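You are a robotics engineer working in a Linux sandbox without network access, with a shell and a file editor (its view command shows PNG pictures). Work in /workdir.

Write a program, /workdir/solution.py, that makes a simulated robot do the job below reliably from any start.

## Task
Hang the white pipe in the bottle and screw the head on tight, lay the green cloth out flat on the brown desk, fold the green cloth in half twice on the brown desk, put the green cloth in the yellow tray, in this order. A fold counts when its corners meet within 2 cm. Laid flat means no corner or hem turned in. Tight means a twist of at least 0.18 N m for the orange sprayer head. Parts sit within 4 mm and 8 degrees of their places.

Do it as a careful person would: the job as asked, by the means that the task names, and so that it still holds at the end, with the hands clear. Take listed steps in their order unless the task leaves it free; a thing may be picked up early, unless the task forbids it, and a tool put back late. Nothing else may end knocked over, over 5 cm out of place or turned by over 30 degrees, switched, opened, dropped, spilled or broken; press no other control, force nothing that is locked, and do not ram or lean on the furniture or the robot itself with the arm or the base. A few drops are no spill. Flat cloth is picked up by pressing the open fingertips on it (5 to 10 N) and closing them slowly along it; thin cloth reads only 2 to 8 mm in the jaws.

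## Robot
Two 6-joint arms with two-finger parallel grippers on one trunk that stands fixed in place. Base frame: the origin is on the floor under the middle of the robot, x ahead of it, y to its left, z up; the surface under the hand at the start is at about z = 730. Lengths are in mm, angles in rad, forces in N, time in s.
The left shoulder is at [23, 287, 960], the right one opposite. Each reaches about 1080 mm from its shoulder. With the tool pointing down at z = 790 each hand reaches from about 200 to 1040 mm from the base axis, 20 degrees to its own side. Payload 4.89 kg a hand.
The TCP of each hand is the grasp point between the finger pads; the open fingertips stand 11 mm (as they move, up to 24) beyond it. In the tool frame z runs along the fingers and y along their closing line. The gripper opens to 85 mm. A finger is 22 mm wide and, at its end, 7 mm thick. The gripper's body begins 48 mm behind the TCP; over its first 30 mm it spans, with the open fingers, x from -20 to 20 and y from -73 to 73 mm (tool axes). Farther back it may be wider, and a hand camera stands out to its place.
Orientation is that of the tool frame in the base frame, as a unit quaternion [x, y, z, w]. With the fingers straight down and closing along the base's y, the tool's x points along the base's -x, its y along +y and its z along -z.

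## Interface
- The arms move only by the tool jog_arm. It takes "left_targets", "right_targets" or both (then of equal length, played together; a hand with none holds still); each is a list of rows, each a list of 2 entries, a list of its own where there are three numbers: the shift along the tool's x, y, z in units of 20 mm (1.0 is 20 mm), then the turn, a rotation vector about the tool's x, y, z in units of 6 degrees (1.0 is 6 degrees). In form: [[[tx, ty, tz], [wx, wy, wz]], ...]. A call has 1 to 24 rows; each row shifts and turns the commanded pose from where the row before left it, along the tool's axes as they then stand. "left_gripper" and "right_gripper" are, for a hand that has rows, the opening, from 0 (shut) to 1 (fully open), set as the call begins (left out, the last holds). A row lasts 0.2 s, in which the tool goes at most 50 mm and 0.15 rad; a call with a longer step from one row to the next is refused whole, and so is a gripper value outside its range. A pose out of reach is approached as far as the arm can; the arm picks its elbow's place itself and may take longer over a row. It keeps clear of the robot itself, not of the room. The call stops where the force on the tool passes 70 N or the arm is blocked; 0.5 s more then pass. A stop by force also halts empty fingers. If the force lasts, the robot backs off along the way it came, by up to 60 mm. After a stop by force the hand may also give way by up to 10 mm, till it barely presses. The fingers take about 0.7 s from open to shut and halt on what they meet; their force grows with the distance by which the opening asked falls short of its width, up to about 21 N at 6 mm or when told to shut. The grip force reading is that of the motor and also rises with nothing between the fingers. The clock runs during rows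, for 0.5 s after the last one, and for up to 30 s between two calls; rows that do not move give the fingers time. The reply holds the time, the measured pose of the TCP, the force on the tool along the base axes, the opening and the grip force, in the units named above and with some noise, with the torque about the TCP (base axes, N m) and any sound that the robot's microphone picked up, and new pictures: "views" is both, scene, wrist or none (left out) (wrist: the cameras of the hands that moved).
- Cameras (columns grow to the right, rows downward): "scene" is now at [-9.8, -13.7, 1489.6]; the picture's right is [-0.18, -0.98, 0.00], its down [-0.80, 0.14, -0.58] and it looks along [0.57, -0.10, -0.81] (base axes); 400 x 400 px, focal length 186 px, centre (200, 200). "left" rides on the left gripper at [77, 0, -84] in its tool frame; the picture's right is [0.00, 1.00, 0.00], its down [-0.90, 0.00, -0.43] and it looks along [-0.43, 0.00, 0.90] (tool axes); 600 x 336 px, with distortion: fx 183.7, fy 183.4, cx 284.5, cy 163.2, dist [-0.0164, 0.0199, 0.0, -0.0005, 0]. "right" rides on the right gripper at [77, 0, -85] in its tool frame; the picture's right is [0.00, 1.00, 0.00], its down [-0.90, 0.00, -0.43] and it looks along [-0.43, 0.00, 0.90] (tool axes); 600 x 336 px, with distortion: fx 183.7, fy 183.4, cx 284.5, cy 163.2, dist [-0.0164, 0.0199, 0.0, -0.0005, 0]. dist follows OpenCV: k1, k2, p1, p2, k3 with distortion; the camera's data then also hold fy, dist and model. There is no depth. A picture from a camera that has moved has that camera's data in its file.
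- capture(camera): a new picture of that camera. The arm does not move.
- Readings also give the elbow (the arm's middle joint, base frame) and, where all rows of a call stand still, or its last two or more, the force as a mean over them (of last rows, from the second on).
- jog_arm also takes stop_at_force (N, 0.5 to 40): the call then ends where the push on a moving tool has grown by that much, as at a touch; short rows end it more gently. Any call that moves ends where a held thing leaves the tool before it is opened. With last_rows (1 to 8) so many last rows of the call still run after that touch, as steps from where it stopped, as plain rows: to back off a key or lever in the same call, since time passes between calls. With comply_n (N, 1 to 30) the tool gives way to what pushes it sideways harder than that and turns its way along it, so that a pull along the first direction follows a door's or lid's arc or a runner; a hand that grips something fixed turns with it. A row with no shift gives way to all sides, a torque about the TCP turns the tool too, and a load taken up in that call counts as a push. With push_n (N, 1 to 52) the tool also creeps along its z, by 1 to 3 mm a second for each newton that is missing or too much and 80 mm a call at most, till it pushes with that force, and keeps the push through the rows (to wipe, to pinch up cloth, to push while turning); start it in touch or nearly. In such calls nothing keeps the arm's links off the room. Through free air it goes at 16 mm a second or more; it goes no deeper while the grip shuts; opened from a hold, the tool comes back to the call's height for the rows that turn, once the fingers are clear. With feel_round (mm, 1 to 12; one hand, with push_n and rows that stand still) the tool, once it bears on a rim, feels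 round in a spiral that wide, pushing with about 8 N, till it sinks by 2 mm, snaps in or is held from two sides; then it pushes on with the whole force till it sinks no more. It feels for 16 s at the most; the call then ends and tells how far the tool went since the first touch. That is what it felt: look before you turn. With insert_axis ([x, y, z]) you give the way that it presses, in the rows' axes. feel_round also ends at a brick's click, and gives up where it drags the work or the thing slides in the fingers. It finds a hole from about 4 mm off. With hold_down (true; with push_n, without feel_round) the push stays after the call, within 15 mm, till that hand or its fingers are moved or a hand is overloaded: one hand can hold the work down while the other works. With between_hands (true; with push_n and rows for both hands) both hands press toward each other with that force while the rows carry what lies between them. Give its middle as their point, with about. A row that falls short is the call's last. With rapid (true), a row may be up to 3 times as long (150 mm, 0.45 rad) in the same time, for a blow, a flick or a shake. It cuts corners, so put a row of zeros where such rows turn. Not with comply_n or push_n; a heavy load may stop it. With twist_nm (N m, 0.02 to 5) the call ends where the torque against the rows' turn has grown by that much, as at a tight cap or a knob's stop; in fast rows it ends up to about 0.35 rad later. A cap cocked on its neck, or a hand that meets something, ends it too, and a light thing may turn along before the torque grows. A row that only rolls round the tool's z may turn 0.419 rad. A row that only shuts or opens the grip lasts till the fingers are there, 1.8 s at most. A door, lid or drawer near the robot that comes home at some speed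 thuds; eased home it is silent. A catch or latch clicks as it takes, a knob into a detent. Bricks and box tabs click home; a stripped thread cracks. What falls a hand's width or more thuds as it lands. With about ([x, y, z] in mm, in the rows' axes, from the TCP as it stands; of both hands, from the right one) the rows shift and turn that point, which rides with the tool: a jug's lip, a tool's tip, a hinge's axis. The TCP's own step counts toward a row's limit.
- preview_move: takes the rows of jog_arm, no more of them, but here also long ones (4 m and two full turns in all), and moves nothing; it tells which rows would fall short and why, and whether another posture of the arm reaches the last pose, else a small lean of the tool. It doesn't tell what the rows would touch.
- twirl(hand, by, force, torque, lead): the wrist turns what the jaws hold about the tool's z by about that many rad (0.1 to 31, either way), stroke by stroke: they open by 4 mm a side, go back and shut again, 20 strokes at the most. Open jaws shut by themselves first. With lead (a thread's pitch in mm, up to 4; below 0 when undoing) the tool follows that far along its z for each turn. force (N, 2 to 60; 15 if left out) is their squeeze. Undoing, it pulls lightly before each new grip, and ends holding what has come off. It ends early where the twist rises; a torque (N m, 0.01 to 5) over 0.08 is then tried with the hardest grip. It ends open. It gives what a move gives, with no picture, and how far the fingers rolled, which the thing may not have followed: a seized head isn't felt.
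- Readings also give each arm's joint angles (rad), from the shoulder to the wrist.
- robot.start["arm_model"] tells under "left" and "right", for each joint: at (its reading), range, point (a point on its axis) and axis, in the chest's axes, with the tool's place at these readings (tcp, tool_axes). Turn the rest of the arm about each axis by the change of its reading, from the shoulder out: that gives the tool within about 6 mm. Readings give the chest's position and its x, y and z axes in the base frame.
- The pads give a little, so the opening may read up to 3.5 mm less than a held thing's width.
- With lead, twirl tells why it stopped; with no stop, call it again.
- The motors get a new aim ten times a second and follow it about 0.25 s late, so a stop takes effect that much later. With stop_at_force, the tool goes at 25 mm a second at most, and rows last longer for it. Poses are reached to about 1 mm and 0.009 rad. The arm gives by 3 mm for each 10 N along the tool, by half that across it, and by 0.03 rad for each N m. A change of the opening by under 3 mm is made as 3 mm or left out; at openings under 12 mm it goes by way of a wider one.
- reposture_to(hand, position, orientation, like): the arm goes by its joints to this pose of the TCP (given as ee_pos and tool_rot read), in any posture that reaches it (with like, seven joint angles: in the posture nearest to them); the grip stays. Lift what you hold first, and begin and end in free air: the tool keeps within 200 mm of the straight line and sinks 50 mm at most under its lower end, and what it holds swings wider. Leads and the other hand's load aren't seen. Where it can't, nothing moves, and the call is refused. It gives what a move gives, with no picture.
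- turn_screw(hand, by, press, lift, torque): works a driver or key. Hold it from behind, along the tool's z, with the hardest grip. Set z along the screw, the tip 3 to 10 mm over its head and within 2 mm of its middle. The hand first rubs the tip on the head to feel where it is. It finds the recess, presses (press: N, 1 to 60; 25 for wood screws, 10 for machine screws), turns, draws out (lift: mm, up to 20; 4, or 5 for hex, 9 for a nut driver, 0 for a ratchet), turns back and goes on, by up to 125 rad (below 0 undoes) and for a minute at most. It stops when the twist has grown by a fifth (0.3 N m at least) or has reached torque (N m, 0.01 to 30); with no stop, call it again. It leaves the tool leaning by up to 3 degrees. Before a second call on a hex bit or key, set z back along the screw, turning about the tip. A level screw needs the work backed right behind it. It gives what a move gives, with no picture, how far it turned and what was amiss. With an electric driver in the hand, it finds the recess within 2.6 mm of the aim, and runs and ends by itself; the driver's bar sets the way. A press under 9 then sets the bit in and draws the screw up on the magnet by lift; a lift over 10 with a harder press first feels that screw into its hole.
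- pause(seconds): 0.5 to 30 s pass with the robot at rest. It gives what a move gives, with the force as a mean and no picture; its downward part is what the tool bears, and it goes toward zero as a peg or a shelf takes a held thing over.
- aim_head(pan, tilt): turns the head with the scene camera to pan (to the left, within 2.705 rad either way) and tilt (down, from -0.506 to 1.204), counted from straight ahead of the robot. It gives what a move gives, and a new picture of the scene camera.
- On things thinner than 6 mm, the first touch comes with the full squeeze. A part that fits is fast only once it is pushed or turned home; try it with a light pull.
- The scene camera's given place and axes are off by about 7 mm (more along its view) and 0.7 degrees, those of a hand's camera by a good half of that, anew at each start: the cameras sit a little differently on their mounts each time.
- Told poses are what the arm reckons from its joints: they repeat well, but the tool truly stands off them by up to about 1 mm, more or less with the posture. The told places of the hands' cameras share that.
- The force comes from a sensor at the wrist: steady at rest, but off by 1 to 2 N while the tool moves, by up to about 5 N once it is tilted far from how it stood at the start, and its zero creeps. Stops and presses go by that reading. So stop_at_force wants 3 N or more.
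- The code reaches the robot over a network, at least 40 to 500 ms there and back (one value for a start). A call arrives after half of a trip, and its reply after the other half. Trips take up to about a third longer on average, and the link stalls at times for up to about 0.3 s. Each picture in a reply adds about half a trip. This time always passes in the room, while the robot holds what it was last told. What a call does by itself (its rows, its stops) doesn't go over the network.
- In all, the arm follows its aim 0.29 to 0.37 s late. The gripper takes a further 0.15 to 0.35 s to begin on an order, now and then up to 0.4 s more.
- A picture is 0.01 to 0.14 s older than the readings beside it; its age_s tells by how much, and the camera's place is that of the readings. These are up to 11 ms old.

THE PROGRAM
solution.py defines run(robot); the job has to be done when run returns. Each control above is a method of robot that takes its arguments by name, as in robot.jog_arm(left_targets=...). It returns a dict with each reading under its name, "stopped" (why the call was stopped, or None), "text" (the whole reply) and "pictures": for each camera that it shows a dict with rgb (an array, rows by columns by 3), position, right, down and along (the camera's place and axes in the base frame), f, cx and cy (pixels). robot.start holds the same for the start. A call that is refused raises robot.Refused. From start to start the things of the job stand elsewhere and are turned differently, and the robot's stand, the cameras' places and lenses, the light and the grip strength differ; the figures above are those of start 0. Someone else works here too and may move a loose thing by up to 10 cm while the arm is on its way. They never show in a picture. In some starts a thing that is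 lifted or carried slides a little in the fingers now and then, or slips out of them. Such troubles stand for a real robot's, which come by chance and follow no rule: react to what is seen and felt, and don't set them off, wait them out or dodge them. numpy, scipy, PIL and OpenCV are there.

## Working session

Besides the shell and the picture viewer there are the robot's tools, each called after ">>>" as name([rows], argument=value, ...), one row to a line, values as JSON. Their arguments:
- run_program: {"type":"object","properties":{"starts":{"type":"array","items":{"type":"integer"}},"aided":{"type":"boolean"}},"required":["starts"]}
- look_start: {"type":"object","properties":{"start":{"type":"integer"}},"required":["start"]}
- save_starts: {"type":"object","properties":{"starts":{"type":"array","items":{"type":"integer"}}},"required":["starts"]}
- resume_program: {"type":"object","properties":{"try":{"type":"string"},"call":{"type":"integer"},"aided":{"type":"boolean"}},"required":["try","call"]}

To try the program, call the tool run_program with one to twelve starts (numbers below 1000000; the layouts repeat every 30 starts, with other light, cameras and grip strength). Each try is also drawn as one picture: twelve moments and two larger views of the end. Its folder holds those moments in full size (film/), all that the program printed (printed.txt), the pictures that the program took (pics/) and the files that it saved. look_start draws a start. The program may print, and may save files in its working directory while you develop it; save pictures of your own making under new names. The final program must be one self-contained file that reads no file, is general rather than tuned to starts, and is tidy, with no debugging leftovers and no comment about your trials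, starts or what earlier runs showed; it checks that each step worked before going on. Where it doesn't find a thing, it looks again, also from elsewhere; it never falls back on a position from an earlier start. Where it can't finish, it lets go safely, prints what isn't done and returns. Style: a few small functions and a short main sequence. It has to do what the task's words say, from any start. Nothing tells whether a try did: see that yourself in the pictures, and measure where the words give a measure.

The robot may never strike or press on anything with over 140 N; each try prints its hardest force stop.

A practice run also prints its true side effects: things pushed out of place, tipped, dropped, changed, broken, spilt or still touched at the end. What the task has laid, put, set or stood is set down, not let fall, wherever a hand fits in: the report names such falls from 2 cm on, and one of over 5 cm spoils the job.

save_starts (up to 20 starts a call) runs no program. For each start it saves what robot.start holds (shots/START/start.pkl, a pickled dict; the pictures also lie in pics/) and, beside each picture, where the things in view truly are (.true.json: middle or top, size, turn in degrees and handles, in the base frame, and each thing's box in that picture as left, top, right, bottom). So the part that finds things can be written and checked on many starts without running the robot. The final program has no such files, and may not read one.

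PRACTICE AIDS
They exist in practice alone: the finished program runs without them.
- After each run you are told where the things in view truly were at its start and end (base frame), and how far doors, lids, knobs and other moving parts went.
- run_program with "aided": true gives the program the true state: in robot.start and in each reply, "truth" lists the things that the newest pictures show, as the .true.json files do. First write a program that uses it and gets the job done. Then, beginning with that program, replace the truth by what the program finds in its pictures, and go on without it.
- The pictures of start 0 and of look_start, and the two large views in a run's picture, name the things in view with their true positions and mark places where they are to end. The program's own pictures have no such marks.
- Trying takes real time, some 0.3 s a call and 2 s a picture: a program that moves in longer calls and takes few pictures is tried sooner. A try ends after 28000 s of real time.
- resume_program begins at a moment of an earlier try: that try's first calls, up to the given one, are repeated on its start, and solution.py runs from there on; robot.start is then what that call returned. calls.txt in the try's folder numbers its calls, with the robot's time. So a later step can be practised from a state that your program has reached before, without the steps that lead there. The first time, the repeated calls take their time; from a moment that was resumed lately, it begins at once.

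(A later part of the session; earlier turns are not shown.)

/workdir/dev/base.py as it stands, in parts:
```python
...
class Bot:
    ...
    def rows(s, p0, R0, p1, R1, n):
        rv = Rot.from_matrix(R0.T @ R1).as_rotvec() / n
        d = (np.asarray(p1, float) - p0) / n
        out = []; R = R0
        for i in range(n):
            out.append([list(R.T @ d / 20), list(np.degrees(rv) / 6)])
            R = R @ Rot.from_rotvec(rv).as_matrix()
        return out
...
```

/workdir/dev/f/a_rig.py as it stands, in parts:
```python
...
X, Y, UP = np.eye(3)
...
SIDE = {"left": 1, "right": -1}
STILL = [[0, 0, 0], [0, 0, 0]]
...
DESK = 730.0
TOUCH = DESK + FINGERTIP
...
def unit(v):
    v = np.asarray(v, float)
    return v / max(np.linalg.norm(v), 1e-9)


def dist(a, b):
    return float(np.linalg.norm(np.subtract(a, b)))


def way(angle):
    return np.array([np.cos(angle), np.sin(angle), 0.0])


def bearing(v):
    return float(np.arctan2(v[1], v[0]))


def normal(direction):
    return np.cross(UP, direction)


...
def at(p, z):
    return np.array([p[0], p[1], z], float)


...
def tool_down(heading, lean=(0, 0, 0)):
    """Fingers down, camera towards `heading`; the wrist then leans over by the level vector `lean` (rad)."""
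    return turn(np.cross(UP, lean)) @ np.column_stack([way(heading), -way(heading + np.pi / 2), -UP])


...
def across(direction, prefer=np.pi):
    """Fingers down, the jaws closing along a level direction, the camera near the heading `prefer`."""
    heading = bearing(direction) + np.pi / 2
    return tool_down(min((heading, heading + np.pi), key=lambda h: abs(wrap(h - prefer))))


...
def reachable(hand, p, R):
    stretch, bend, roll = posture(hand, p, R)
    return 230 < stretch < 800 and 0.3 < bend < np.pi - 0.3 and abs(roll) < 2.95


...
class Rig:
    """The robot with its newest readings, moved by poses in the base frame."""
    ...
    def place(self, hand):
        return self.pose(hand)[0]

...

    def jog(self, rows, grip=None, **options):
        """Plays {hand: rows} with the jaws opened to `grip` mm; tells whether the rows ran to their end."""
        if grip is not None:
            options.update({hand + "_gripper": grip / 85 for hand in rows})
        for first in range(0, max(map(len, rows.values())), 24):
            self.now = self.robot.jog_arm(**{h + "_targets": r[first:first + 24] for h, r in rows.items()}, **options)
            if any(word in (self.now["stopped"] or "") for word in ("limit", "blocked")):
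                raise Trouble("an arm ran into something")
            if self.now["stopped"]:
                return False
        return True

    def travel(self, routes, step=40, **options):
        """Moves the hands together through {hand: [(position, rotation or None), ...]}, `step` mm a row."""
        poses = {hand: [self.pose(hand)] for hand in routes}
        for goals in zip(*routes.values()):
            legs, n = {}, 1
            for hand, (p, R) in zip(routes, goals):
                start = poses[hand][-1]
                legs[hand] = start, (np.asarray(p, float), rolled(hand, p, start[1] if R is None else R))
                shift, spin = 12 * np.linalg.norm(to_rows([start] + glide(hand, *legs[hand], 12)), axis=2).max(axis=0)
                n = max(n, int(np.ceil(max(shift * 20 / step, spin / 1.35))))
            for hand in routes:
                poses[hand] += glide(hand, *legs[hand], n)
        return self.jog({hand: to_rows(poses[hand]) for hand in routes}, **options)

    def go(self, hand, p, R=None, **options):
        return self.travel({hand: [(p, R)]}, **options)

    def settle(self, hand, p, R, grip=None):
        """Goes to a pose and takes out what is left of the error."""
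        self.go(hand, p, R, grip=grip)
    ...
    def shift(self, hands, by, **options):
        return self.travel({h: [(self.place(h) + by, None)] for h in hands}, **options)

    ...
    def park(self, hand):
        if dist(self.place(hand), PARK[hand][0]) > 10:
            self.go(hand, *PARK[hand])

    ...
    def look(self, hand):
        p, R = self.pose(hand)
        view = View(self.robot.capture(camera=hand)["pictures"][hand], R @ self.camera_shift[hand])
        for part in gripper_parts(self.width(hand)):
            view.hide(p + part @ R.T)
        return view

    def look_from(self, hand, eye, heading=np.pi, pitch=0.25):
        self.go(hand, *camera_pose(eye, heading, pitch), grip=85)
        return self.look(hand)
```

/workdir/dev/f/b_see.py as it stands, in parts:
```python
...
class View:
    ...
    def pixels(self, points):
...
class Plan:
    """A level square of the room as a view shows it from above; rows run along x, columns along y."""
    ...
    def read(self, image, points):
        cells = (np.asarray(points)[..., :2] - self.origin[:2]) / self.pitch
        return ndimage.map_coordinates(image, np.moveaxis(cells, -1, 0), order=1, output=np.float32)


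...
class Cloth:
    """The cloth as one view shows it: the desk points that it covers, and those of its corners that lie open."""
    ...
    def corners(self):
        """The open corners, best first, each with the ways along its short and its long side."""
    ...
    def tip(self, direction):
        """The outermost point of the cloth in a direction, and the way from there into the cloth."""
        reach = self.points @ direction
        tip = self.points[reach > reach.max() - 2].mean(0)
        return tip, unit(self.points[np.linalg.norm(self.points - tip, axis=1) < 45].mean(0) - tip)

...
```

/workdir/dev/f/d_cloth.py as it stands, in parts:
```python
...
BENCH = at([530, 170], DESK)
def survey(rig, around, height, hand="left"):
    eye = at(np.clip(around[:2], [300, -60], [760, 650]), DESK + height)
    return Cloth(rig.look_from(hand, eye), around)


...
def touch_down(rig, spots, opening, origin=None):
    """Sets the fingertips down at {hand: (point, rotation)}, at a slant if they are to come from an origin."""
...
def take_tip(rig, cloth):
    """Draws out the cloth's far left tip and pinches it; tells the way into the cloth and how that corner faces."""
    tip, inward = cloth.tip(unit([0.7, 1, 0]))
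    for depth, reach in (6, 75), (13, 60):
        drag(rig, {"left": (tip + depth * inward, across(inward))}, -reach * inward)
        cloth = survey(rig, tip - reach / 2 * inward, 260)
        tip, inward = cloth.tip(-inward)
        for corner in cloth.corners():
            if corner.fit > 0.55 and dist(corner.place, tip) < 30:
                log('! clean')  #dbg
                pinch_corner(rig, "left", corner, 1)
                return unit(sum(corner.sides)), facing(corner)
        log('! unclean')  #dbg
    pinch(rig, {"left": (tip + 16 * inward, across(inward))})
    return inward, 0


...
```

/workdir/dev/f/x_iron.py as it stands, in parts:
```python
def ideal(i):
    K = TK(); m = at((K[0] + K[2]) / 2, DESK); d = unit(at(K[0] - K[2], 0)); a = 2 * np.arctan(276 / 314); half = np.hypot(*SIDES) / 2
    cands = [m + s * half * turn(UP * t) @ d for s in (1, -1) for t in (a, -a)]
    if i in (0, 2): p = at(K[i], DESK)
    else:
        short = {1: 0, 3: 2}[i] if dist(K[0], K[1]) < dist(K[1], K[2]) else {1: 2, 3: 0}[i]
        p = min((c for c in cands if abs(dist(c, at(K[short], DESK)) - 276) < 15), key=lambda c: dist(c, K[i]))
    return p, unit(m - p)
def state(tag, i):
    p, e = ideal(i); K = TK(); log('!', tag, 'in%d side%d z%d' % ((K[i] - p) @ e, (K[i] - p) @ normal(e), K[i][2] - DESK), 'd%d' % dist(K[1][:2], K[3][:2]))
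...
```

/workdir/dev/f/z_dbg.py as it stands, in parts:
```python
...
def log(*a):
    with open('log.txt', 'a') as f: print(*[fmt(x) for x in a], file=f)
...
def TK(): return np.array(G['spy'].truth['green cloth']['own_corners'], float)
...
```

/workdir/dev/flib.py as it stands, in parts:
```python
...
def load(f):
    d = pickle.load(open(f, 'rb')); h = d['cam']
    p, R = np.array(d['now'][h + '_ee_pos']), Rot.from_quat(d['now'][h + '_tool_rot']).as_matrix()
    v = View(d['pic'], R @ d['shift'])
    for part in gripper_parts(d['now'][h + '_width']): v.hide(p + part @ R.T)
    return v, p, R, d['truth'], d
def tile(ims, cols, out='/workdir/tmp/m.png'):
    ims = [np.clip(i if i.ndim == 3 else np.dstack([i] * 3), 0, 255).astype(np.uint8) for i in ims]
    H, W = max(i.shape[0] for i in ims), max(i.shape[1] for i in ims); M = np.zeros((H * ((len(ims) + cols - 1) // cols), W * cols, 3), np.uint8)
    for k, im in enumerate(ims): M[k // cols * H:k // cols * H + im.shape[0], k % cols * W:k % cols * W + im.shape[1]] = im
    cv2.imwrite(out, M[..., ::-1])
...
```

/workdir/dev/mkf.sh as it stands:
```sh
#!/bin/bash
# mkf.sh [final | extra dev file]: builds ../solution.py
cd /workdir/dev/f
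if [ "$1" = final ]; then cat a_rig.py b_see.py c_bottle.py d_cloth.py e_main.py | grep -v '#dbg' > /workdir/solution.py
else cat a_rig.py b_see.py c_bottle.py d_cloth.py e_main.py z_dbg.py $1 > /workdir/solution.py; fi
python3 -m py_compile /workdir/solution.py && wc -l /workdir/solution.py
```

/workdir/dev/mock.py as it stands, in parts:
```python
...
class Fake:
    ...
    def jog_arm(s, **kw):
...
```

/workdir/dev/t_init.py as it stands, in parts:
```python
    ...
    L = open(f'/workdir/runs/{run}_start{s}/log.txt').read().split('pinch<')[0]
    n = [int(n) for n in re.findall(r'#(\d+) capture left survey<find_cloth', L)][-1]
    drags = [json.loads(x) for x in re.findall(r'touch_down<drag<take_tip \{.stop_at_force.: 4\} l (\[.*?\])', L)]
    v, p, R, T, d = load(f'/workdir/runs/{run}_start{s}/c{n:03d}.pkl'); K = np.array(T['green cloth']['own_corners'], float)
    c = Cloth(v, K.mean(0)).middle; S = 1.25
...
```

```bash
cd /workdir/dev; grep -h "press<smooth" /workdir/runs/058_start25[0-4]/log.txt | grep -v "touch_down.*gripper" | cut -c1-210 | sed 's/<smooth_corners//; s/<lay_flat//; s/Tz[-0-9.]* w0.0 g[0-9]*//g' | grep -B1 -v "touch_down" | head -40; cat /workdir/runs/059_start252/calls.txt | tail -9; grep -h "pinch<" /workdir/runs/058_start253/log.txt | grep push_n | cut -c1-300
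```

```text
#361 t808 touch_down<press {'stop_at_force': 4} r [476.6, 33.1, 755.7] F[0, 0, 0]  stopped in row 11 (right hand): the force on the tool changed by as much as was asked; the comman
#362 t809 press  l [487.1, 290.9, 755.4] F[-2, 0, 9]  r [476.8, 33.2, 755.3] F[0, 0, 6] 
#363 t811 press  l [487.9, 291.1, 812.4] F[0, 0, 1]  r [477.2, 32.9, 812.7] F[0, 0, 0] 
--
#366 t819 touch_down<press {'stop_at_force': 4} r [728.3, 41.5, 755.9] F[0, 0, 1]  stopped in row 10 (right hand): the force on the tool changed by as much as was asked; the comman
#367 t820 press  l [722.5, 305.7, 755.3] F[0, 0, 8]  r [727.9, 41.6, 755.6] F[0, 0, 6] 
#368 t821 press  l [722.3, 305.8, 812.2] F[0, 0, 1]  r [727.5, 41.3, 811.7] F[0, 0, -1] 
--
#741 t1713 touch_down<press {'stop_at_force': 4} r [397.0, 303.7, 755.8] F[0, 0, 2]  stopped in row 10 (right hand): the force on the tool changed by as much as was asked; the comm
#742 t1714 press  l [646.9, 290.9, 755.5] F[0, 1, 8]  r [396.7, 303.6, 755.5] F[1, 1, 6] 
#743 t1715 press  l [646.3, 290.8, 812.7] F[0, 0, 1]  r [396.3, 303.2, 812.1] F[0, 0, 0] 
--
#746 t1723 touch_down<press {'stop_at_force': 4} r [382.9, 56.3, 755.8] F[0, 0, 1]  stopped in row 10 (right hand): the force on the tool changed by as much as was asked; the comma
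#747 t1724 press  l [660.3, 43.3, 755.3] F[0, 1, 7]  r [383.1, 56.7, 755.4] F[-1, -1, 8] 
#748 t1725 press  l [660.6, 43.2, 812.5] F[1, 0, 1]  r [383.5, 56.6, 812.7] F[0, 0, 0] 
--
#222 t479 touch_down<press {'stop_at_force': 4} r [465.2, 19.3, 755.4] F[-1, 0, 1]  stopped in row 10 (right hand): the force on the tool changed by as much as was asked; the comma
#223 t480 press  l [460.1, 304.9, 755.9] F[-1, 1, 8]  r [465.4, 19.6, 755.0] F[-2, -1, 7] 
#224 t481 press  l [459.3, 304.8, 813.2] F[0, 1, 0]  r [465.6, 19.7, 812.6] F[-1, 0, -1] 
--
#227 t490 touch_down<press {'stop_at_force': 4} r [721.2, 35.9, 755.4] F[0, -1, 1]  stopped in row 10 (right hand): the force on the tool changed by as much as was asked; the comma
#228 t491 press  l [712.4, 307.8, 755.7] F[-1, 1, 6]  r [720.8, 36.3, 755.2] F[-1, -1, 5] 
#229 t492 press  l [711.7, 307.9, 812.8] F[0, 0, 0]  r [720.5, 36.3, 811.3] F[-1, 0, 0] 
--
#383 t962 touch_down<press {'stop_at_force': 4} r [387.7, 40.8, 756.0] F[0, -1, 1]  stopped in row 11 (right hand): the force on the tool changed by as much as was asked; the comm
#384 t963 press  l [400.5, 316.6, 755.4] F[0, -1, 3]  r [388.2, 41.1, 755.6] F[0, -1, 9] 
#385 t964 press  l [400.7, 316.6, 812.4] F[0, 0, 1]  r [388.1, 40.7, 813.0] F[1, 0, -1] 
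--
#388 t974 touch_down<press {'stop_at_force': 4} r [639.4, 43.1, 755.5] F[0, 0, 2]  stopped in row 11 (right hand): the force on the tool changed by as much as was asked; the comma
#389 t975 press  l [639.3, 322.7, 754.7] F[0, 0, 6]  r [639.4, 43.2, 755.3] F[0, -1, 9] 
#390 t976 press  l [639.1, 322.6, 811.9] F[0, 0, 0]  r [638.8, 43.9, 811.9] F[0, 0, 0] 
--
#204 t491 touch_down<press {'stop_at_force': 4} r [412.6, 295.0, 755.7] F[0, 0, 1]  stopped in row 10 (right hand): the force on the tool changed by as much as was asked; the comma
#205 t492 press  l [693.6, 305.7, 755.4] F[-1, 0, 6]  r [412.9, 294.9, 755.3] F[0, -1, 8] 
#206 t493 press  l [693.5, 305.9, 812.7] F[0, 0, 0]  r [412.7, 294.0, 811.6] F[1, 0, 0] 
--
#209 t502 touch_down<press {'stop_at_force': 4} r [423.4, 40.0, 755.6] F[0, 0, 2]  stopped in row 11 (right hand): the force on the tool changed by as much as was asked; the comma
#210 t504 press  l [703.5, 54.2, 755.4] F[-1, 0, 5]  r [423.6, 40.2, 755.4] F[0, -1, 7] 
#211 t505 press  l [703.1, 54.2, 812.5] F[0, 0, 0]  r [423.5, 40.1, 812.1] F[0, 0, -1] 
--
391 978.2 s jog_arm
392 978.5 s capture
393 982.1 s jog_arm
394 989.2 s jog_arm
395 991.8 s jog_arm
396 994.4 s jog_arm
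397 997.2 s jog_arm
398 998.6 s jog_arm
399 999.5 s jog_arm
#140 t316 pinch<pinch_corner<take_tip {'push_n': 7, 'left_gripper': 0.0} l [665.2, 259.4, 755.3] F[1, 0, 8] Tz0.00 w2.4 g28
#148 t343 pinch<unfurl<lay_flat {'push_n': 7, 'right_gripper': 0.0} r [517.5, 122.0, 755.7] F[2, 1, 6] Tz-0.03 w2.4 g27
#166 t394 pinch<unfurl<lay_flat {'push_n': 7, 'right_gripper': 0.0} r [540.5, 148.0, 755.5] F[-1, -1, 7] Tz-0.01 w2.4 g28
#179 t431 pinch<pinch_corner<unfurl {'push_n': 7, 'right_gripper': 0.0} r [594.7, 230.3, 755.7] F[0, -1, 6] Tz0.01 w3.2 g5
#218 t522 pinch<fold_lengthwise<put_away_cloth {'push_n': 7, 'left_gripper': 0.0, 'right_gripper': 0.0} l [698.9, 181.1, 755.5] F[-1, 0, 6] Tz0.00 w2.4 g28 r [419.5, 169.3, 755.7] F[0, 0, 7] Tz-0.01 w2.4 g27
```

```bash
cd /workdir/dev; python3 - <<'E'
s=open('/workdir/dev/f/x_iron.py').read()
s=s[:s.index('def dab')]+'''
def jog(self, rows, grip=None, **options):
    if grip is not None: options.update({hand + "_gripper": grip / 85 for hand in rows})
    for first in range(0, max(map(len, rows.values())), 24):
        self.now = self.robot.jog_arm(**{h + "_targets": r[first:first + 24] for h, r in rows.items()}, **options)
        if "limit" in (self.now["stopped"] or ""): log('! LIMIT')
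        if self.now["stopped"]: return False
    return True
Rig.jog = jog
def dab(rig, hand, i, start, stops, force, hold, lift=3.5):
    p, e = ideal(i); R = across(normal(e), bearing(-e))
    if not reachable(hand, at(p, TOUCH), R): R = across(normal(e), bearing(e))
    rig.go(hand, at(p + start * e, TOUCH + 30), R, grip=0); rig.go(hand, at(p + start * e, TOUCH + lift), R)
    for s in stops:
        p, e = ideal(i)
        rig.go(hand, at(p + s * e, TOUCH + lift), R, step=6); state(' brushed to %d' % s, i)
        rig.jog({hand: [STILL] * hold}, push_n=force); state(' pressed F%d z%.1f' % (rig.now[hand + '_ft_force'][2], rig.place(hand)[2] - TOUCH), i)
        rig.go(hand, at(rig.place(hand), TOUCH + lift + force * 0.3))
    rig.shift([hand], 40 * UP); state('lifted', i)
def stage(rig, tray, edge, start):
    rig.look('left')
    for i in (1, 3): state('start', i)
    i = {'252': 3, '250': 1, '254': 3}[start]
    hand = 'left' if ideal(i)[0][1] > TK()[:, 1].mean() else 'right'
    rig.park('right' if hand == 'left' else 'left')
    dab(rig, hand, i, 60, [4], 7, 4)
    dab(rig, hand, i, 60, [4], 7, 20)
    dab(rig, hand, i, 60, [4], 20, 8)
    dab(rig, hand, i, 60, [26, 15, 4], 12, 6)
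    p, e = ideal(i); survey(rig, p + 30 * e, 200, hand)
'''
open('/workdir/dev/f/x_iron.py','w').write(s)
E
cat f/x_tab.py f/x_iron.py > f/x_tmp.py; ./mkf.sh x_tmp.py
```

```text
1503 /workdir/solution.py
```

>>> resume_program(try="058_start252", call=391, aided=true)

```text
start 252: the program ran to its end; ended at 1045 s after 35 calls; force stops 3, the hardest at 70 N; side effects: none; picture: runs/060_start252/film.png
truly, at the start (base frame, mm): small bottle middle [555.0, -285.0, 809.0], turned 81.0 degrees; suction pipe middle [586.0, -434.0, 741.0], turned 81.0 degrees; orange sprayer head middle [651.0, -317.0, 764.0], turned 81.0 degrees; green cloth middle [639.0, 293.0, 754.0], its own corners [[671.0, 287.0, 731.0], [678.0, 211.0, 742.0], [621.0, 201.0, 736.0], [672.0, 389.0, 736.0]], 20% lying open; brown desk top [713.0, -45.0, 730.0], turned -90.0 degrees; round tray top [597.0, -373.0, 734.0], turned 81.0 degrees; yellow tray middle [597.0, -373.0, 756.0], turned 81.0 degrees
truly, at the end (base frame, mm): small bottle middle [510.0, -186.0, 809.0], turned 79.0 degrees; orange sprayer head middle [525.0, -191.0, 902.0], turned 162.0 degrees; green cloth middle [452.0, 243.0, 732.0], its own corners [[324.0, 76.0, 735.0], [596.0, 96.0, 733.0], [579.0, 409.0, 735.0], [319.0, 377.0, 750.0]], 99% lying open; brown desk top [713.0, -45.0, 730.0], turned -90.0 degrees; round tray top [552.0, -275.0, 734.0], turned 81.0 degrees; yellow tray middle [552.0, -275.0, 756.0], turned 81.0 degrees
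| from 252
start in2 side2 z3 d383
start in31 side4 z14 d383
brushed to 4 in8 side3 z16 d405
pressed F1 z0.6 in9 side1 z12 d404
lifted in17 side2 z20 d396
brushed to 4 in8 side2 z17 d406
pressed F4 z0.2 in5 side2 z12 d409
lifted in17 side2 z20 d396
brushed to 4 in8 side1 z18 d405
LIMIT
pressed F0 z1.1 in4 side1 z12 d409
lifted in26 side1 z20 d387
brushed to 26 in13 side1 z18 d400
LIMIT
pressed F1 z1.4 in7 side0 z14 d406
brushed to 15 in9 side2 z18 d405
LIMIT
pressed F0 z0.7 in5 side0 z11 d408
brushed to 4 in7 side2 z18 d406
pressed F0 z4.1 in8 side2 z17 d405
lifted in20 side3 z61 d393
```

```bash
cd /workdir/dev; python3 - <<'E'
s=open('/workdir/dev/f/x_iron.py').read()
s=s[:s.index('def stage')]+'''
def stage(rig, tray, edge, start):
    rig.look('left')
    for i in (1, 3): state('start', i)
    i = {'252': 3, '250': 1, '254': 3}[start]
    hand = 'left' if ideal(i)[0][1] > TK()[:, 1].mean() else 'right'; other = 'right' if hand == 'left' else 'left'
    p, e = ideal(i)
    touch_down(rig, {other: (p + 270 * e, tool_down(np.pi - SIDE[other] * 0.5))}, 0); rig.shift([other], -2 * UP)
    dab(rig, hand, i, 60, [4], 7, 4)
    dab(rig, hand, i, 60, [4], 7, 20)
    dab(rig, hand, i, 60, [26, 15, 4], 12, 6)
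    rig.shift([other], 60 * UP); state('free', i)
'''
open('/workdir/dev/f/x_iron.py','w').write(s)
E
cat f/x_tab.py f/x_iron.py > f/x_tmp.py; ./mkf.sh x_tmp.py
```

```text
1504 /workdir/solution.py
```

>>> resume_program(try="058_start252", call=391, aided=true)

```text
start 252: the program ran to its end; ended at 1037 s after 30 calls; force stops 1, the hardest at 70 N; side effects: none; picture: runs/061_start252/film.png
truly, at the start (base frame, mm): small bottle middle [555.0, -285.0, 809.0], turned 81.0 degrees; suction pipe middle [586.0, -434.0, 741.0], turned 81.0 degrees; orange sprayer head middle [651.0, -317.0, 764.0], turned 81.0 degrees; green cloth middle [639.0, 293.0, 754.0], its own corners [[671.0, 287.0, 731.0], [678.0, 211.0, 742.0], [621.0, 201.0, 736.0], [672.0, 389.0, 736.0]], 20% lying open; brown desk top [713.0, -45.0, 730.0], turned -90.0 degrees; round tray top [597.0, -373.0, 734.0], turned 81.0 degrees; yellow tray middle [597.0, -373.0, 756.0], turned 81.0 degrees
truly, at the end (base frame, mm): green cloth middle [508.0, 185.0, 732.0], its own corners [[373.0, 37.0, 736.0], [645.0, 31.0, 733.0], [630.0, 343.0, 736.0], [375.0, 325.0, 750.0]], 94% lying open; brown desk top [713.0, -45.0, 730.0], turned -90.0 degrees; yellow tray middle [552.0, -275.0, 756.0], turned 81.0 degrees
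| from 252
start in2 side2 z3 d383
start in31 side4 z14 d383
brushed to 4 in2 side3 z15 d417
pressed F2 z0.9 in5 side0 z1 d414
lifted in20 side0 z20 d399
brushed to 4 in-3 side5 z16 d428
pressed F2 z0.3 in10 side0 z0 d413
lifted in26 side0 z21 d397
brushed to 26 in8 side0 z16 d414
LIMIT
pressed F3 z0.2 in8 side0 z2 d414
brushed to 15 in9 side0 z4 d414
pressed F0 z0.0 in9 side-1 z0 d414
brushed to 4 in9 side-1 z3 d414
pressed F36 z-0.9 in9 side-2 z0 d413
lifted in24 side-1 z20 d399
free in24 side-1 z20 d399
```

```bash
cd /workdir/dev; python3 - <<'E'
s=open('/workdir/dev/f/x_iron.py').read()
s=s[:s.index('def stage')]+'''
def stage(rig, tray, edge, start):
    rig.look('left')
    i = 3; hand = 'left'; other = 'right'
    p, e = ideal(i)
    touch_down(rig, {other: (p + 300 * e, tool_down(np.pi - SIDE[other] * 0.5))}, 0); rig.shift([other], -2 * UP)
    def shots():
        for h, pitch in ((np.pi - 0.8, 0.0), (np.pi, 0.45), (np.pi / 2, 0.45)):
            rig.look_from('left', at(p + 20 * e + 118 * np.tan(pitch) * way(h), DESK + 118 + 20 * (pitch == 0)), h, max(pitch, 0.25))
    shots()
    dab(rig, hand, i, 60, [-25], 0.5 + 0.5, 1, 3)
    shots()
'''
s=s.replace("rig.jog({hand: [STILL] * hold}, push_n=force);", "force > 1 and rig.jog({hand: [STILL] * hold}, push_n=force);")
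open('/workdir/dev/f/x_iron.py','w').write(s)
E
cat f/x_tab.py f/x_iron.py > f/x_tmp.py; ./mkf.sh x_tmp.py
```

```text
1505 /workdir/solution.py
```

>>> resume_program(try="058_start252", call=391, aided=true)

```text
start 252: the program crashed; ended at 1009 s after 14 calls; force stops 0; side effects: round cloth is still touched; picture: runs/062_start252/film.png
truly, at the start (base frame, mm): small bottle middle [555.0, -285.0, 809.0], turned 81.0 degrees; suction pipe middle [586.0, -434.0, 741.0], turned 81.0 degrees; orange sprayer head middle [651.0, -317.0, 764.0], turned 81.0 degrees; green cloth middle [639.0, 293.0, 754.0], its own corners [[671.0, 287.0, 731.0], [678.0, 211.0, 742.0], [621.0, 201.0, 736.0], [672.0, 389.0, 736.0]], 20% lying open; brown desk top [713.0, -45.0, 730.0], turned -90.0 degrees; round tray top [597.0, -373.0, 734.0], turned 81.0 degrees; yellow tray middle [597.0, -373.0, 756.0], turned 81.0 degrees
truly, at the end (base frame, mm): green cloth middle [496.0, 199.0, 732.0], its own corners [[371.0, 59.0, 735.0], [640.0, 43.0, 733.0], [612.0, 335.0, 737.0], [347.0, 364.0, 745.0]], 88% lying open; brown desk top [713.0, -45.0, 730.0], turned -90.0 degrees; yellow tray middle [552.0, -275.0, 756.0], turned 81.0 degrees
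Traceback (most recent call last):
  File "solution.py", line 1460, in run
    try: stage(rig, tray, S['edge'], S['start'])
         ~~~~~^^^^^^^^^^^^^^^^^^^^^^^^^^^^^^^^^^
  File "solution.py", line 1504, in stage
    dab(rig, hand, i, 60, [-25], 0.5 + 0.5, 1, 3)
    ~~~^^^^^^^^^^^^^^^^^^^^^^^^^^^^^^^^^^^^^^^^^^
  File "solution.py", line 1489, in dab
    rig.go(hand, at(p + s * e, TOUCH + lift), R, step=6); state(' brushed to %d' % s, i)
                                                          ~~~~~^^^^^^^^^^^^^^^^^^^^^^^^^
  File "solution.py", line 1473, in state
    p, e = ideal(i); K = TK(); log('!', tag, 'in%d side%d z%d' % ((K[i] - p) @ e, (K[i] - p) @ normal(e), K[i][2] - DESK), 'd%d' % dist(K[1][:2], K[3][:2]))
           ~~~~~^^^
  File "solution.py", line 1470, in ideal
    p = min((c for c in cands if abs(dist(c, at(K[short], DESK)) - 276) < 15), key=lambda c: dist(c, K[i]))
ValueError: min() iterable argument is empty
```

```bash
cd /workdir/dev; cat > t_close.py <<'E'
exec(open('/workdir/dev/flib.py').read())
ims = []
for f in sorted(glob.glob(f'/workdir/runs/{sys.argv[1]}/c*.pkl'))[1:]:
    v, p, R, T, d = load(f); K = np.array(T['green cloth']['own_corners'], float); i = int(sys.argv[2])
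    u = v.pixels(at(K[i], DESK + 8)); im = cv2.getRectSubPix(v.rgb, (150, 130), tuple(map(float, u))).astype(np.float32)
    im = cv2.resize(im, None, fx=3, fy=3, interpolation=cv2.INTER_CUBIC); im = np.ascontiguousarray(np.clip(im * 125 / np.median(im), 0, 255).astype(np.uint8))
    q = (v.pixels(K[i]) - u + [75, 65]) * 3; cv2.circle(im, tuple(map(int, q)), 3, (255, 0, 0), -1); ims.append(im)
tile(ims, 3)
E
python3 t_close.py 062_start252 3
```

```text
(no output)
```

View /workdir/tmp/m.png

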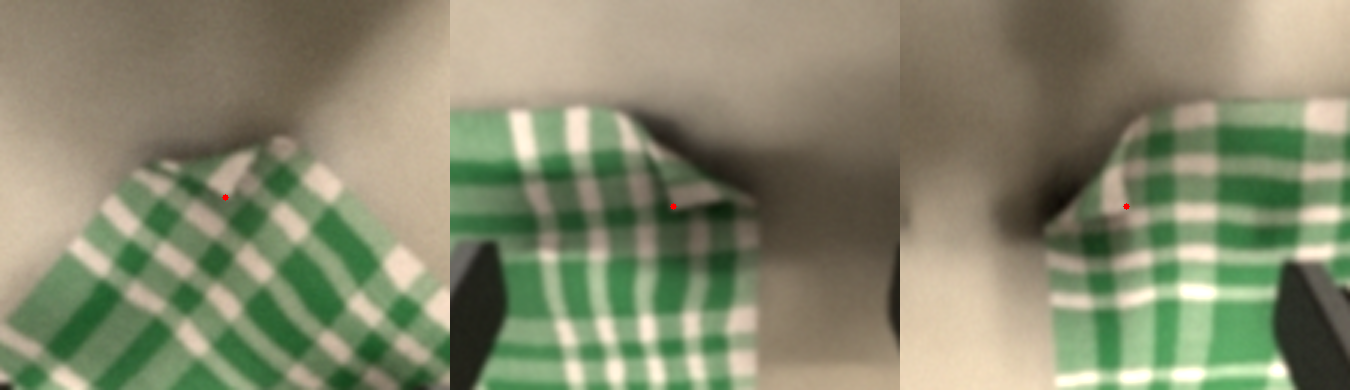

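```bash
cd /workdir/dev; cat > t_trail.py <<'E'
exec(open('/workdir/dev/flib.py').read())
import re
ims = []
for r in sum([sorted(glob.glob(f'/workdir/runs/{a}_start*')) for a in sys.argv[1:]], []):
    s = r.split('start')[1]; L = open(r + '/log.txt').read()
    n0 = [int(n) for n in re.findall(r'#(\d+) capture left survey<find_cloth', L.split('pinch<')[0])][-1]
    n = int(re.findall(r'#(\d+) capture right survey<unfurl', L)[0])
    v, p, R, T, d = load(r + f'/c{n0:03d}.pkl'); K = np.array(T['green cloth']['own_corners'], float); C = Cloth(v, K.mean(0)); tip = C.tip(unit([.7, 1, 0]))[0]
    f0 = max([c.fit for c in C.corners() if dist(c.place, tip) < 25], default=0)
    v, p, R, T, d = load(r + f'/c{n:03d}.pkl'); K = np.array(T['green cloth']['own_corners'], float)
    C = Cloth(v, BENCH - [20, 40, 0]); cs = C.corners()
    first = ''.join(l[2] for l in L.split('! p')[0].split('\n') if l in ('! clean', '! unclean')) if 0 else ''.join(x[0] for x in re.findall(r'! (clean|unclean)', L.split('trail<')[0]))
    print(s, int(s) % 30, first, 'tip %.2f' % f0, 'tiperr %d' % dist(tip[:2], np.array(load(r + f'/c{n0:03d}.pkl')[3]['green cloth']['own_corners'])[3][:2]), '|', [(int(np.argmin(np.linalg.norm(K - c.place, axis=1))), int(np.linalg.norm(K - c.place, axis=1).min()), round(c.fit, 2)) for c in cs], 'z', (K[:, 2] - DESK).astype(int))
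    c = at(K[1], DESK) + [0, 70, 0]
    P = Plan(v, c, 110, DESK + 2, 1.); im = P.rgb[::-1, ::-1]; im = np.ascontiguousarray(np.clip(im * 115 / np.median(im), 0, 255).astype(np.uint8))
    px = lambda q: (int(110 - (q[1] - c[1])), int(110 - (q[0] - c[0])))
    for i, k in enumerate(K): cv2.circle(im, px(k), 2, (255, 0, 0), -1); cv2.putText(im, '%d z%d' % (i, k[2] - DESK), px(k), 0, .35, (255, 255, 0))
    cv2.putText(im, '%s' % s, (2, 10), 0, .4, (255, 255, 255)); ims.append(im)
tile(ims[-24:], 6)
E
python3 t_trail.py 049 050 051 058
```

```text
210 0 c tip 0.53 tiperr 12 | [(1, 2, 0.81), (0, 107, 0.42), (3, 50, 0.41)] z [13  1  1 42]Traceback (most recent call last):
  File "/workdir/dev/t_trail.py", line 6, in <module>
    n0 = [int(n) for n in re.findall(r'#(\d+) capture left survey<find_cloth', L.split('pinch<')[0])][-1]
         ~~~~~~~~~~~~~~~~~~~~~~~~~~~~~~~~~~~~~~~~~~~~~~~~~~~~~~~~~~~~~~~~~~~~~~~~~~~~~~~~~~~~~~~~~~~~^^^^
IndexError: list index out of range
```

View /workdir/tmp/m.png

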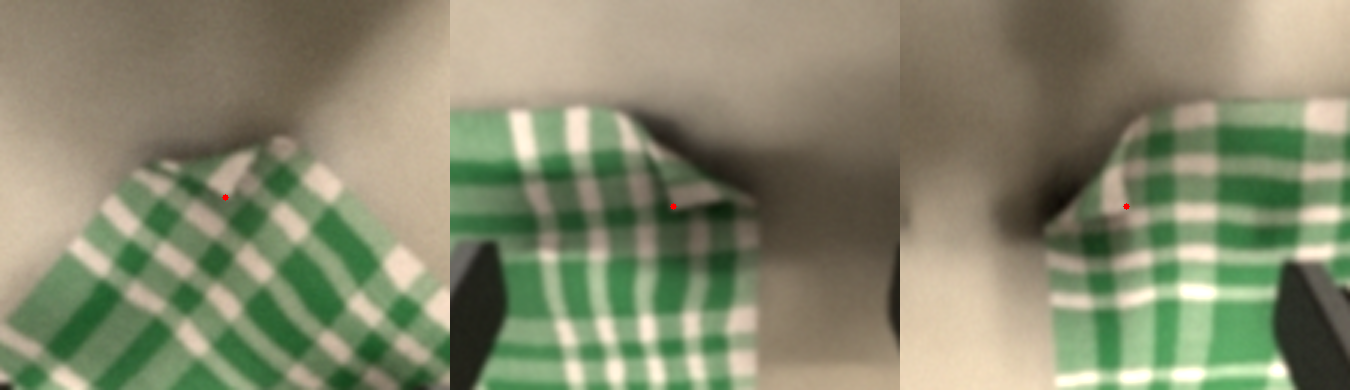

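```bash
cd /workdir/dev; sed -i "s/^    n0 = \[int/    if 'survey<unfurl' not in L: continue\n    n0 = [int/" t_trail.py; python3 t_trail.py 049 050 051 058
```

```text
210 0 c tip 0.53 tiperr 12 | [(1, 2, 0.81), (0, 107, 0.42), (3, 50, 0.41)] z [13  1  1 42]
212 2  tip 0.33 tiperr 6 | [(3, 88, 0.41), (2, 48, 0.4), (1, 10, 0.37), (1, 73, 0.34), (3, 58, 0.34)] z [ 7  6  6 48]
213 3 c tip 0.36 tiperr 19 | [(1, 6, 0.6), (0, 7, 0.53), (2, 76, 0.5), (1, 50, 0.4), (3, 44, 0.34), (3, 51, 0.33)] z [ 5  1  1 29]
215 5 c tip 0.00 tiperr 19 | [(1, 9, 0.73), (1, 59, 0.43), (3, 58, 0.37)] z [ 5  7  1 42]
216 6 c tip 0.63 tiperr 14 | [(1, 125, 0.78), (1, 5, 0.78), (3, 48, 0.42), (2, 114, 0.4), (1, 73, 0.38), (3, 117, 0.33)] z [ 1  1  1 41]
217 7 c tip 0.51 tiperr 12 | [(1, 2, 0.81), (0, 118, 0.79), (2, 107, 0.37)] z [ 1  1  1 42]
218 8 c tip 0.51 tiperr 11 | [(1, 5, 0.74), (2, 84, 0.44)] z [ 1  4  1 40]
219 9 c tip 0.61 tiperr 12 | [(1, 2, 0.84)] z [ 1  2  1 46]
220 10  tip 0.00 tiperr 9 | [(1, 83, 0.64), (2, 32, 0.5), (1, 18, 0.37), (3, 58, 0.36)] z [ 3  1  1 22]
221 11 c tip 0.63 tiperr 10 | [(1, 34, 0.54), (2, 88, 0.42), (1, 13, 0.39), (1, 112, 0.39), (3, 57, 0.38), (3, 60, 0.37)] z [ 1  6  1 49]
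222 12 c tip 0.38 tiperr 5 | [(1, 4, 0.83), (3, 53, 0.42), (3, 61, 0.32), (0, 54, 0.31)] z [ 1  1  1 39]
223 13 c tip 0.66 tiperr 10 | [(1, 9, 0.79), (3, 84, 0.64), (3, 119, 0.46), (1, 86, 0.38), (3, 52, 0.33), (2, 102, 0.31)] z [ 1  8  1 41]
224 14 uu tip 0.52 tiperr 17 | [(2, 1, 0.69), (1, 9, 0.68), (1, 59, 0.46), (0, 80, 0.4), (3, 104, 0.39)] z [ 1  8  1 50]
225 15 uu tip 0.69 tiperr 11 | [(1, 48, 0.7), (2, 3, 0.62), (1, 4, 0.46), (3, 23, 0.44), (0, 150, 0.41), (0, 44, 0.34), (3, 95, 0.31)] z [1 1 1 1]
226 16 c tip 0.48 tiperr 10 | [(1, 3, 0.81), (2, 105, 0.49), (1, 77, 0.42), (3, 72, 0.3)] z [ 1  1  1 42]
227 17 c tip 0.45 tiperr 9 | [(1, 5, 0.8), (0, 74, 0.73), (3, 99, 0.39), (1, 83, 0.33)] z [ 7  3  2 43]
228 18 uc tip 0.44 tiperr 21 | [(1, 86, 0.58), (1, 3, 0.48), (0, 71, 0.39), (3, 67, 0.33), (3, 75, 0.31), (0, 101, 0.3)] z [ 6  3  1 32]
229 19 c tip 0.65 tiperr 10 | [(1, 7, 0.74), (3, 90, 0.4)] z [ 1  2  1 46]
230 20 c tip 0.62 tiperr 10 | [(1, 3, 0.8), (1, 60, 0.48)] z [ 1  1  1 44]
231 21 c tip 0.50 tiperr 9 | [(2, 28, 0.65), (3, 79, 0.42), (3, 130, 0.3)] z [ 1 22 28 67]
232 22 c tip 0.52 tiperr 9 | [(1, 2, 0.79), (1, 127, 0.74), (3, 85, 0.53), (0, 87, 0.38)] z [ 1  2  2 40]
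233 23 c tip 0.63 tiperr 9 | [(1, 3, 0.57), (1, 51, 0.48), (3, 73, 0.35)] z [ 1  2  1 39]
234 24 c tip 0.43 tiperr 10 | [(2, 62, 0.47), (1, 29, 0.46), (3, 60, 0.45), (3, 61, 0.44), (0, 39, 0.43), (0, 78, 0.33)] z [ 4  8  1 42]
235 25 c tip 0.37 tiperr 10 | [(1, 11, 0.79), (2, 87, 0.55), (1, 119, 0.45)] z [ 1  9  1 44]
236 26 c tip 0.41 tiperr 12 | [(1, 7, 0.48), (0, 76, 0.43), (3, 66, 0.42), (3, 64, 0.34)] z [ 1  1  5 46]
237 27 c tip 0.55 tiperr 16 | [(1, 14, 0.71), (1, 61, 0.36), (0, 41, 0.3)] z [ 1 12  1 41]
238 28 uc tip 0.52 tiperr 17 | [(1, 4, 0.78), (1, 63, 0.46), (3, 75, 0.4), (3, 52, 0.34), (1, 83, 0.34)] z [23  4  1 45]
239 29 c tip 0.64 tiperr 12 | [(1, 3, 0.82), (0, 101, 0.82), (1, 108, 0.62), (3, 46, 0.4), (2, 102, 0.38)] z [ 1  3  1 41]
240 0 c tip 0.44 tiperr 10 | [(1, 125, 0.8), (1, 10, 0.79), (3, 89, 0.64), (1, 76, 0.47), (3, 53, 0.33)] z [ 1  9  1 41]
241 1 c tip 0.39 tiperr 11 | [(0, 123, 0.82), (1, 6, 0.77), (3, 112, 0.38)] z [ 1  6  1 42]
242 2 uc tip 0.35 tiperr 8 | [(1, 18, 0.53), (0, 49, 0.52)] z [ 1 14  1 42]
243 3 c tip 0.36 tiperr 10 | [(1, 4, 0.79), (2, 120, 0.51), (0, 89, 0.51), (1, 60, 0.46), (3, 70, 0.4), (2, 87, 0.32)] z [ 1  4  1 41]
244 4 c tip 0.68 tiperr 12 | [(1, 8, 0.5), (1, 55, 0.33)] z [ 1  3  1 43]
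245 5 c tip 0.00 tiperr 19 | [(1, 3, 0.78), (3, 107, 0.5), (1, 76, 0.41)] z [ 2  1  1 44]
246 6 c tip 0.66 tiperr 12 | [(1, 5, 0.78), (1, 57, 0.47), (3, 36, 0.38), (2, 90, 0.35), (0, 87, 0.32)] z [ 3  1  3 12]
247 7 c tip 0.43 tiperr 10 | [(1, 3, 0.81), (1, 80, 0.44), (1, 83, 0.43)] z [19  2  1 40]
248 8 c tip 0.38 tiperr 11 | [(1, 2, 0.82), (0, 76, 0.68), (1, 74, 0.38)] z [ 1  1  1 44]
249 9 c tip 0.60 tiperr 12 | [(0, 119, 0.46), (1, 5, 0.42), (1, 42, 0.38), (3, 69, 0.37), (0, 85, 0.36)] z [ 1  4  1 42]
250 10 uu tip 0.00 tiperr 9 | [(1, 94, 0.71), (1, 45, 0.5), (2, 30, 0.46), (0, 60, 0.39)] z [13  1  1 39]
251 11 c tip 0.46 tiperr 11 | [(1, 6, 0.73), (1, 57, 0.51), (3, 48, 0.5), (3, 117, 0.46)] z [ 1  2  1 40]
252 12 uu tip 0.40 tiperr 7 | [(0, 65, 0.58), (2, 22, 0.49), (1, 33, 0.48)] z [ 1  1  1 46]
253 13 c tip 0.66 tiperr 13 | [(2, 93, 0.59), (0, 95, 0.48), (1, 12, 0.4), (3, 54, 0.3)] z [ 5  6  1 45]
254 14 uc tip 0.53 tiperr 17 | [(1, 5, 0.61)] z [ 1  2  3 37]
255 15 c tip 0.69 tiperr 15 | [(0, 70, 0.58), (1, 21, 0.54), (3, 35, 0.34), (0, 99, 0.34)] z [1 2 1 6]
256 16 c tip 0.46 tiperr 11 | [(1, 5, 0.79), (3, 87, 0.53), (0, 79, 0.41), (2, 99, 0.39), (3, 62, 0.33)] z [ 4  1  1 43]
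257 17 c tip 0.46 tiperr 9 | [(1, 4, 0.63), (3, 60, 0.44), (1, 61, 0.41), (0, 74, 0.41), (0, 106, 0.31)] z [ 1  4  1 46]
```

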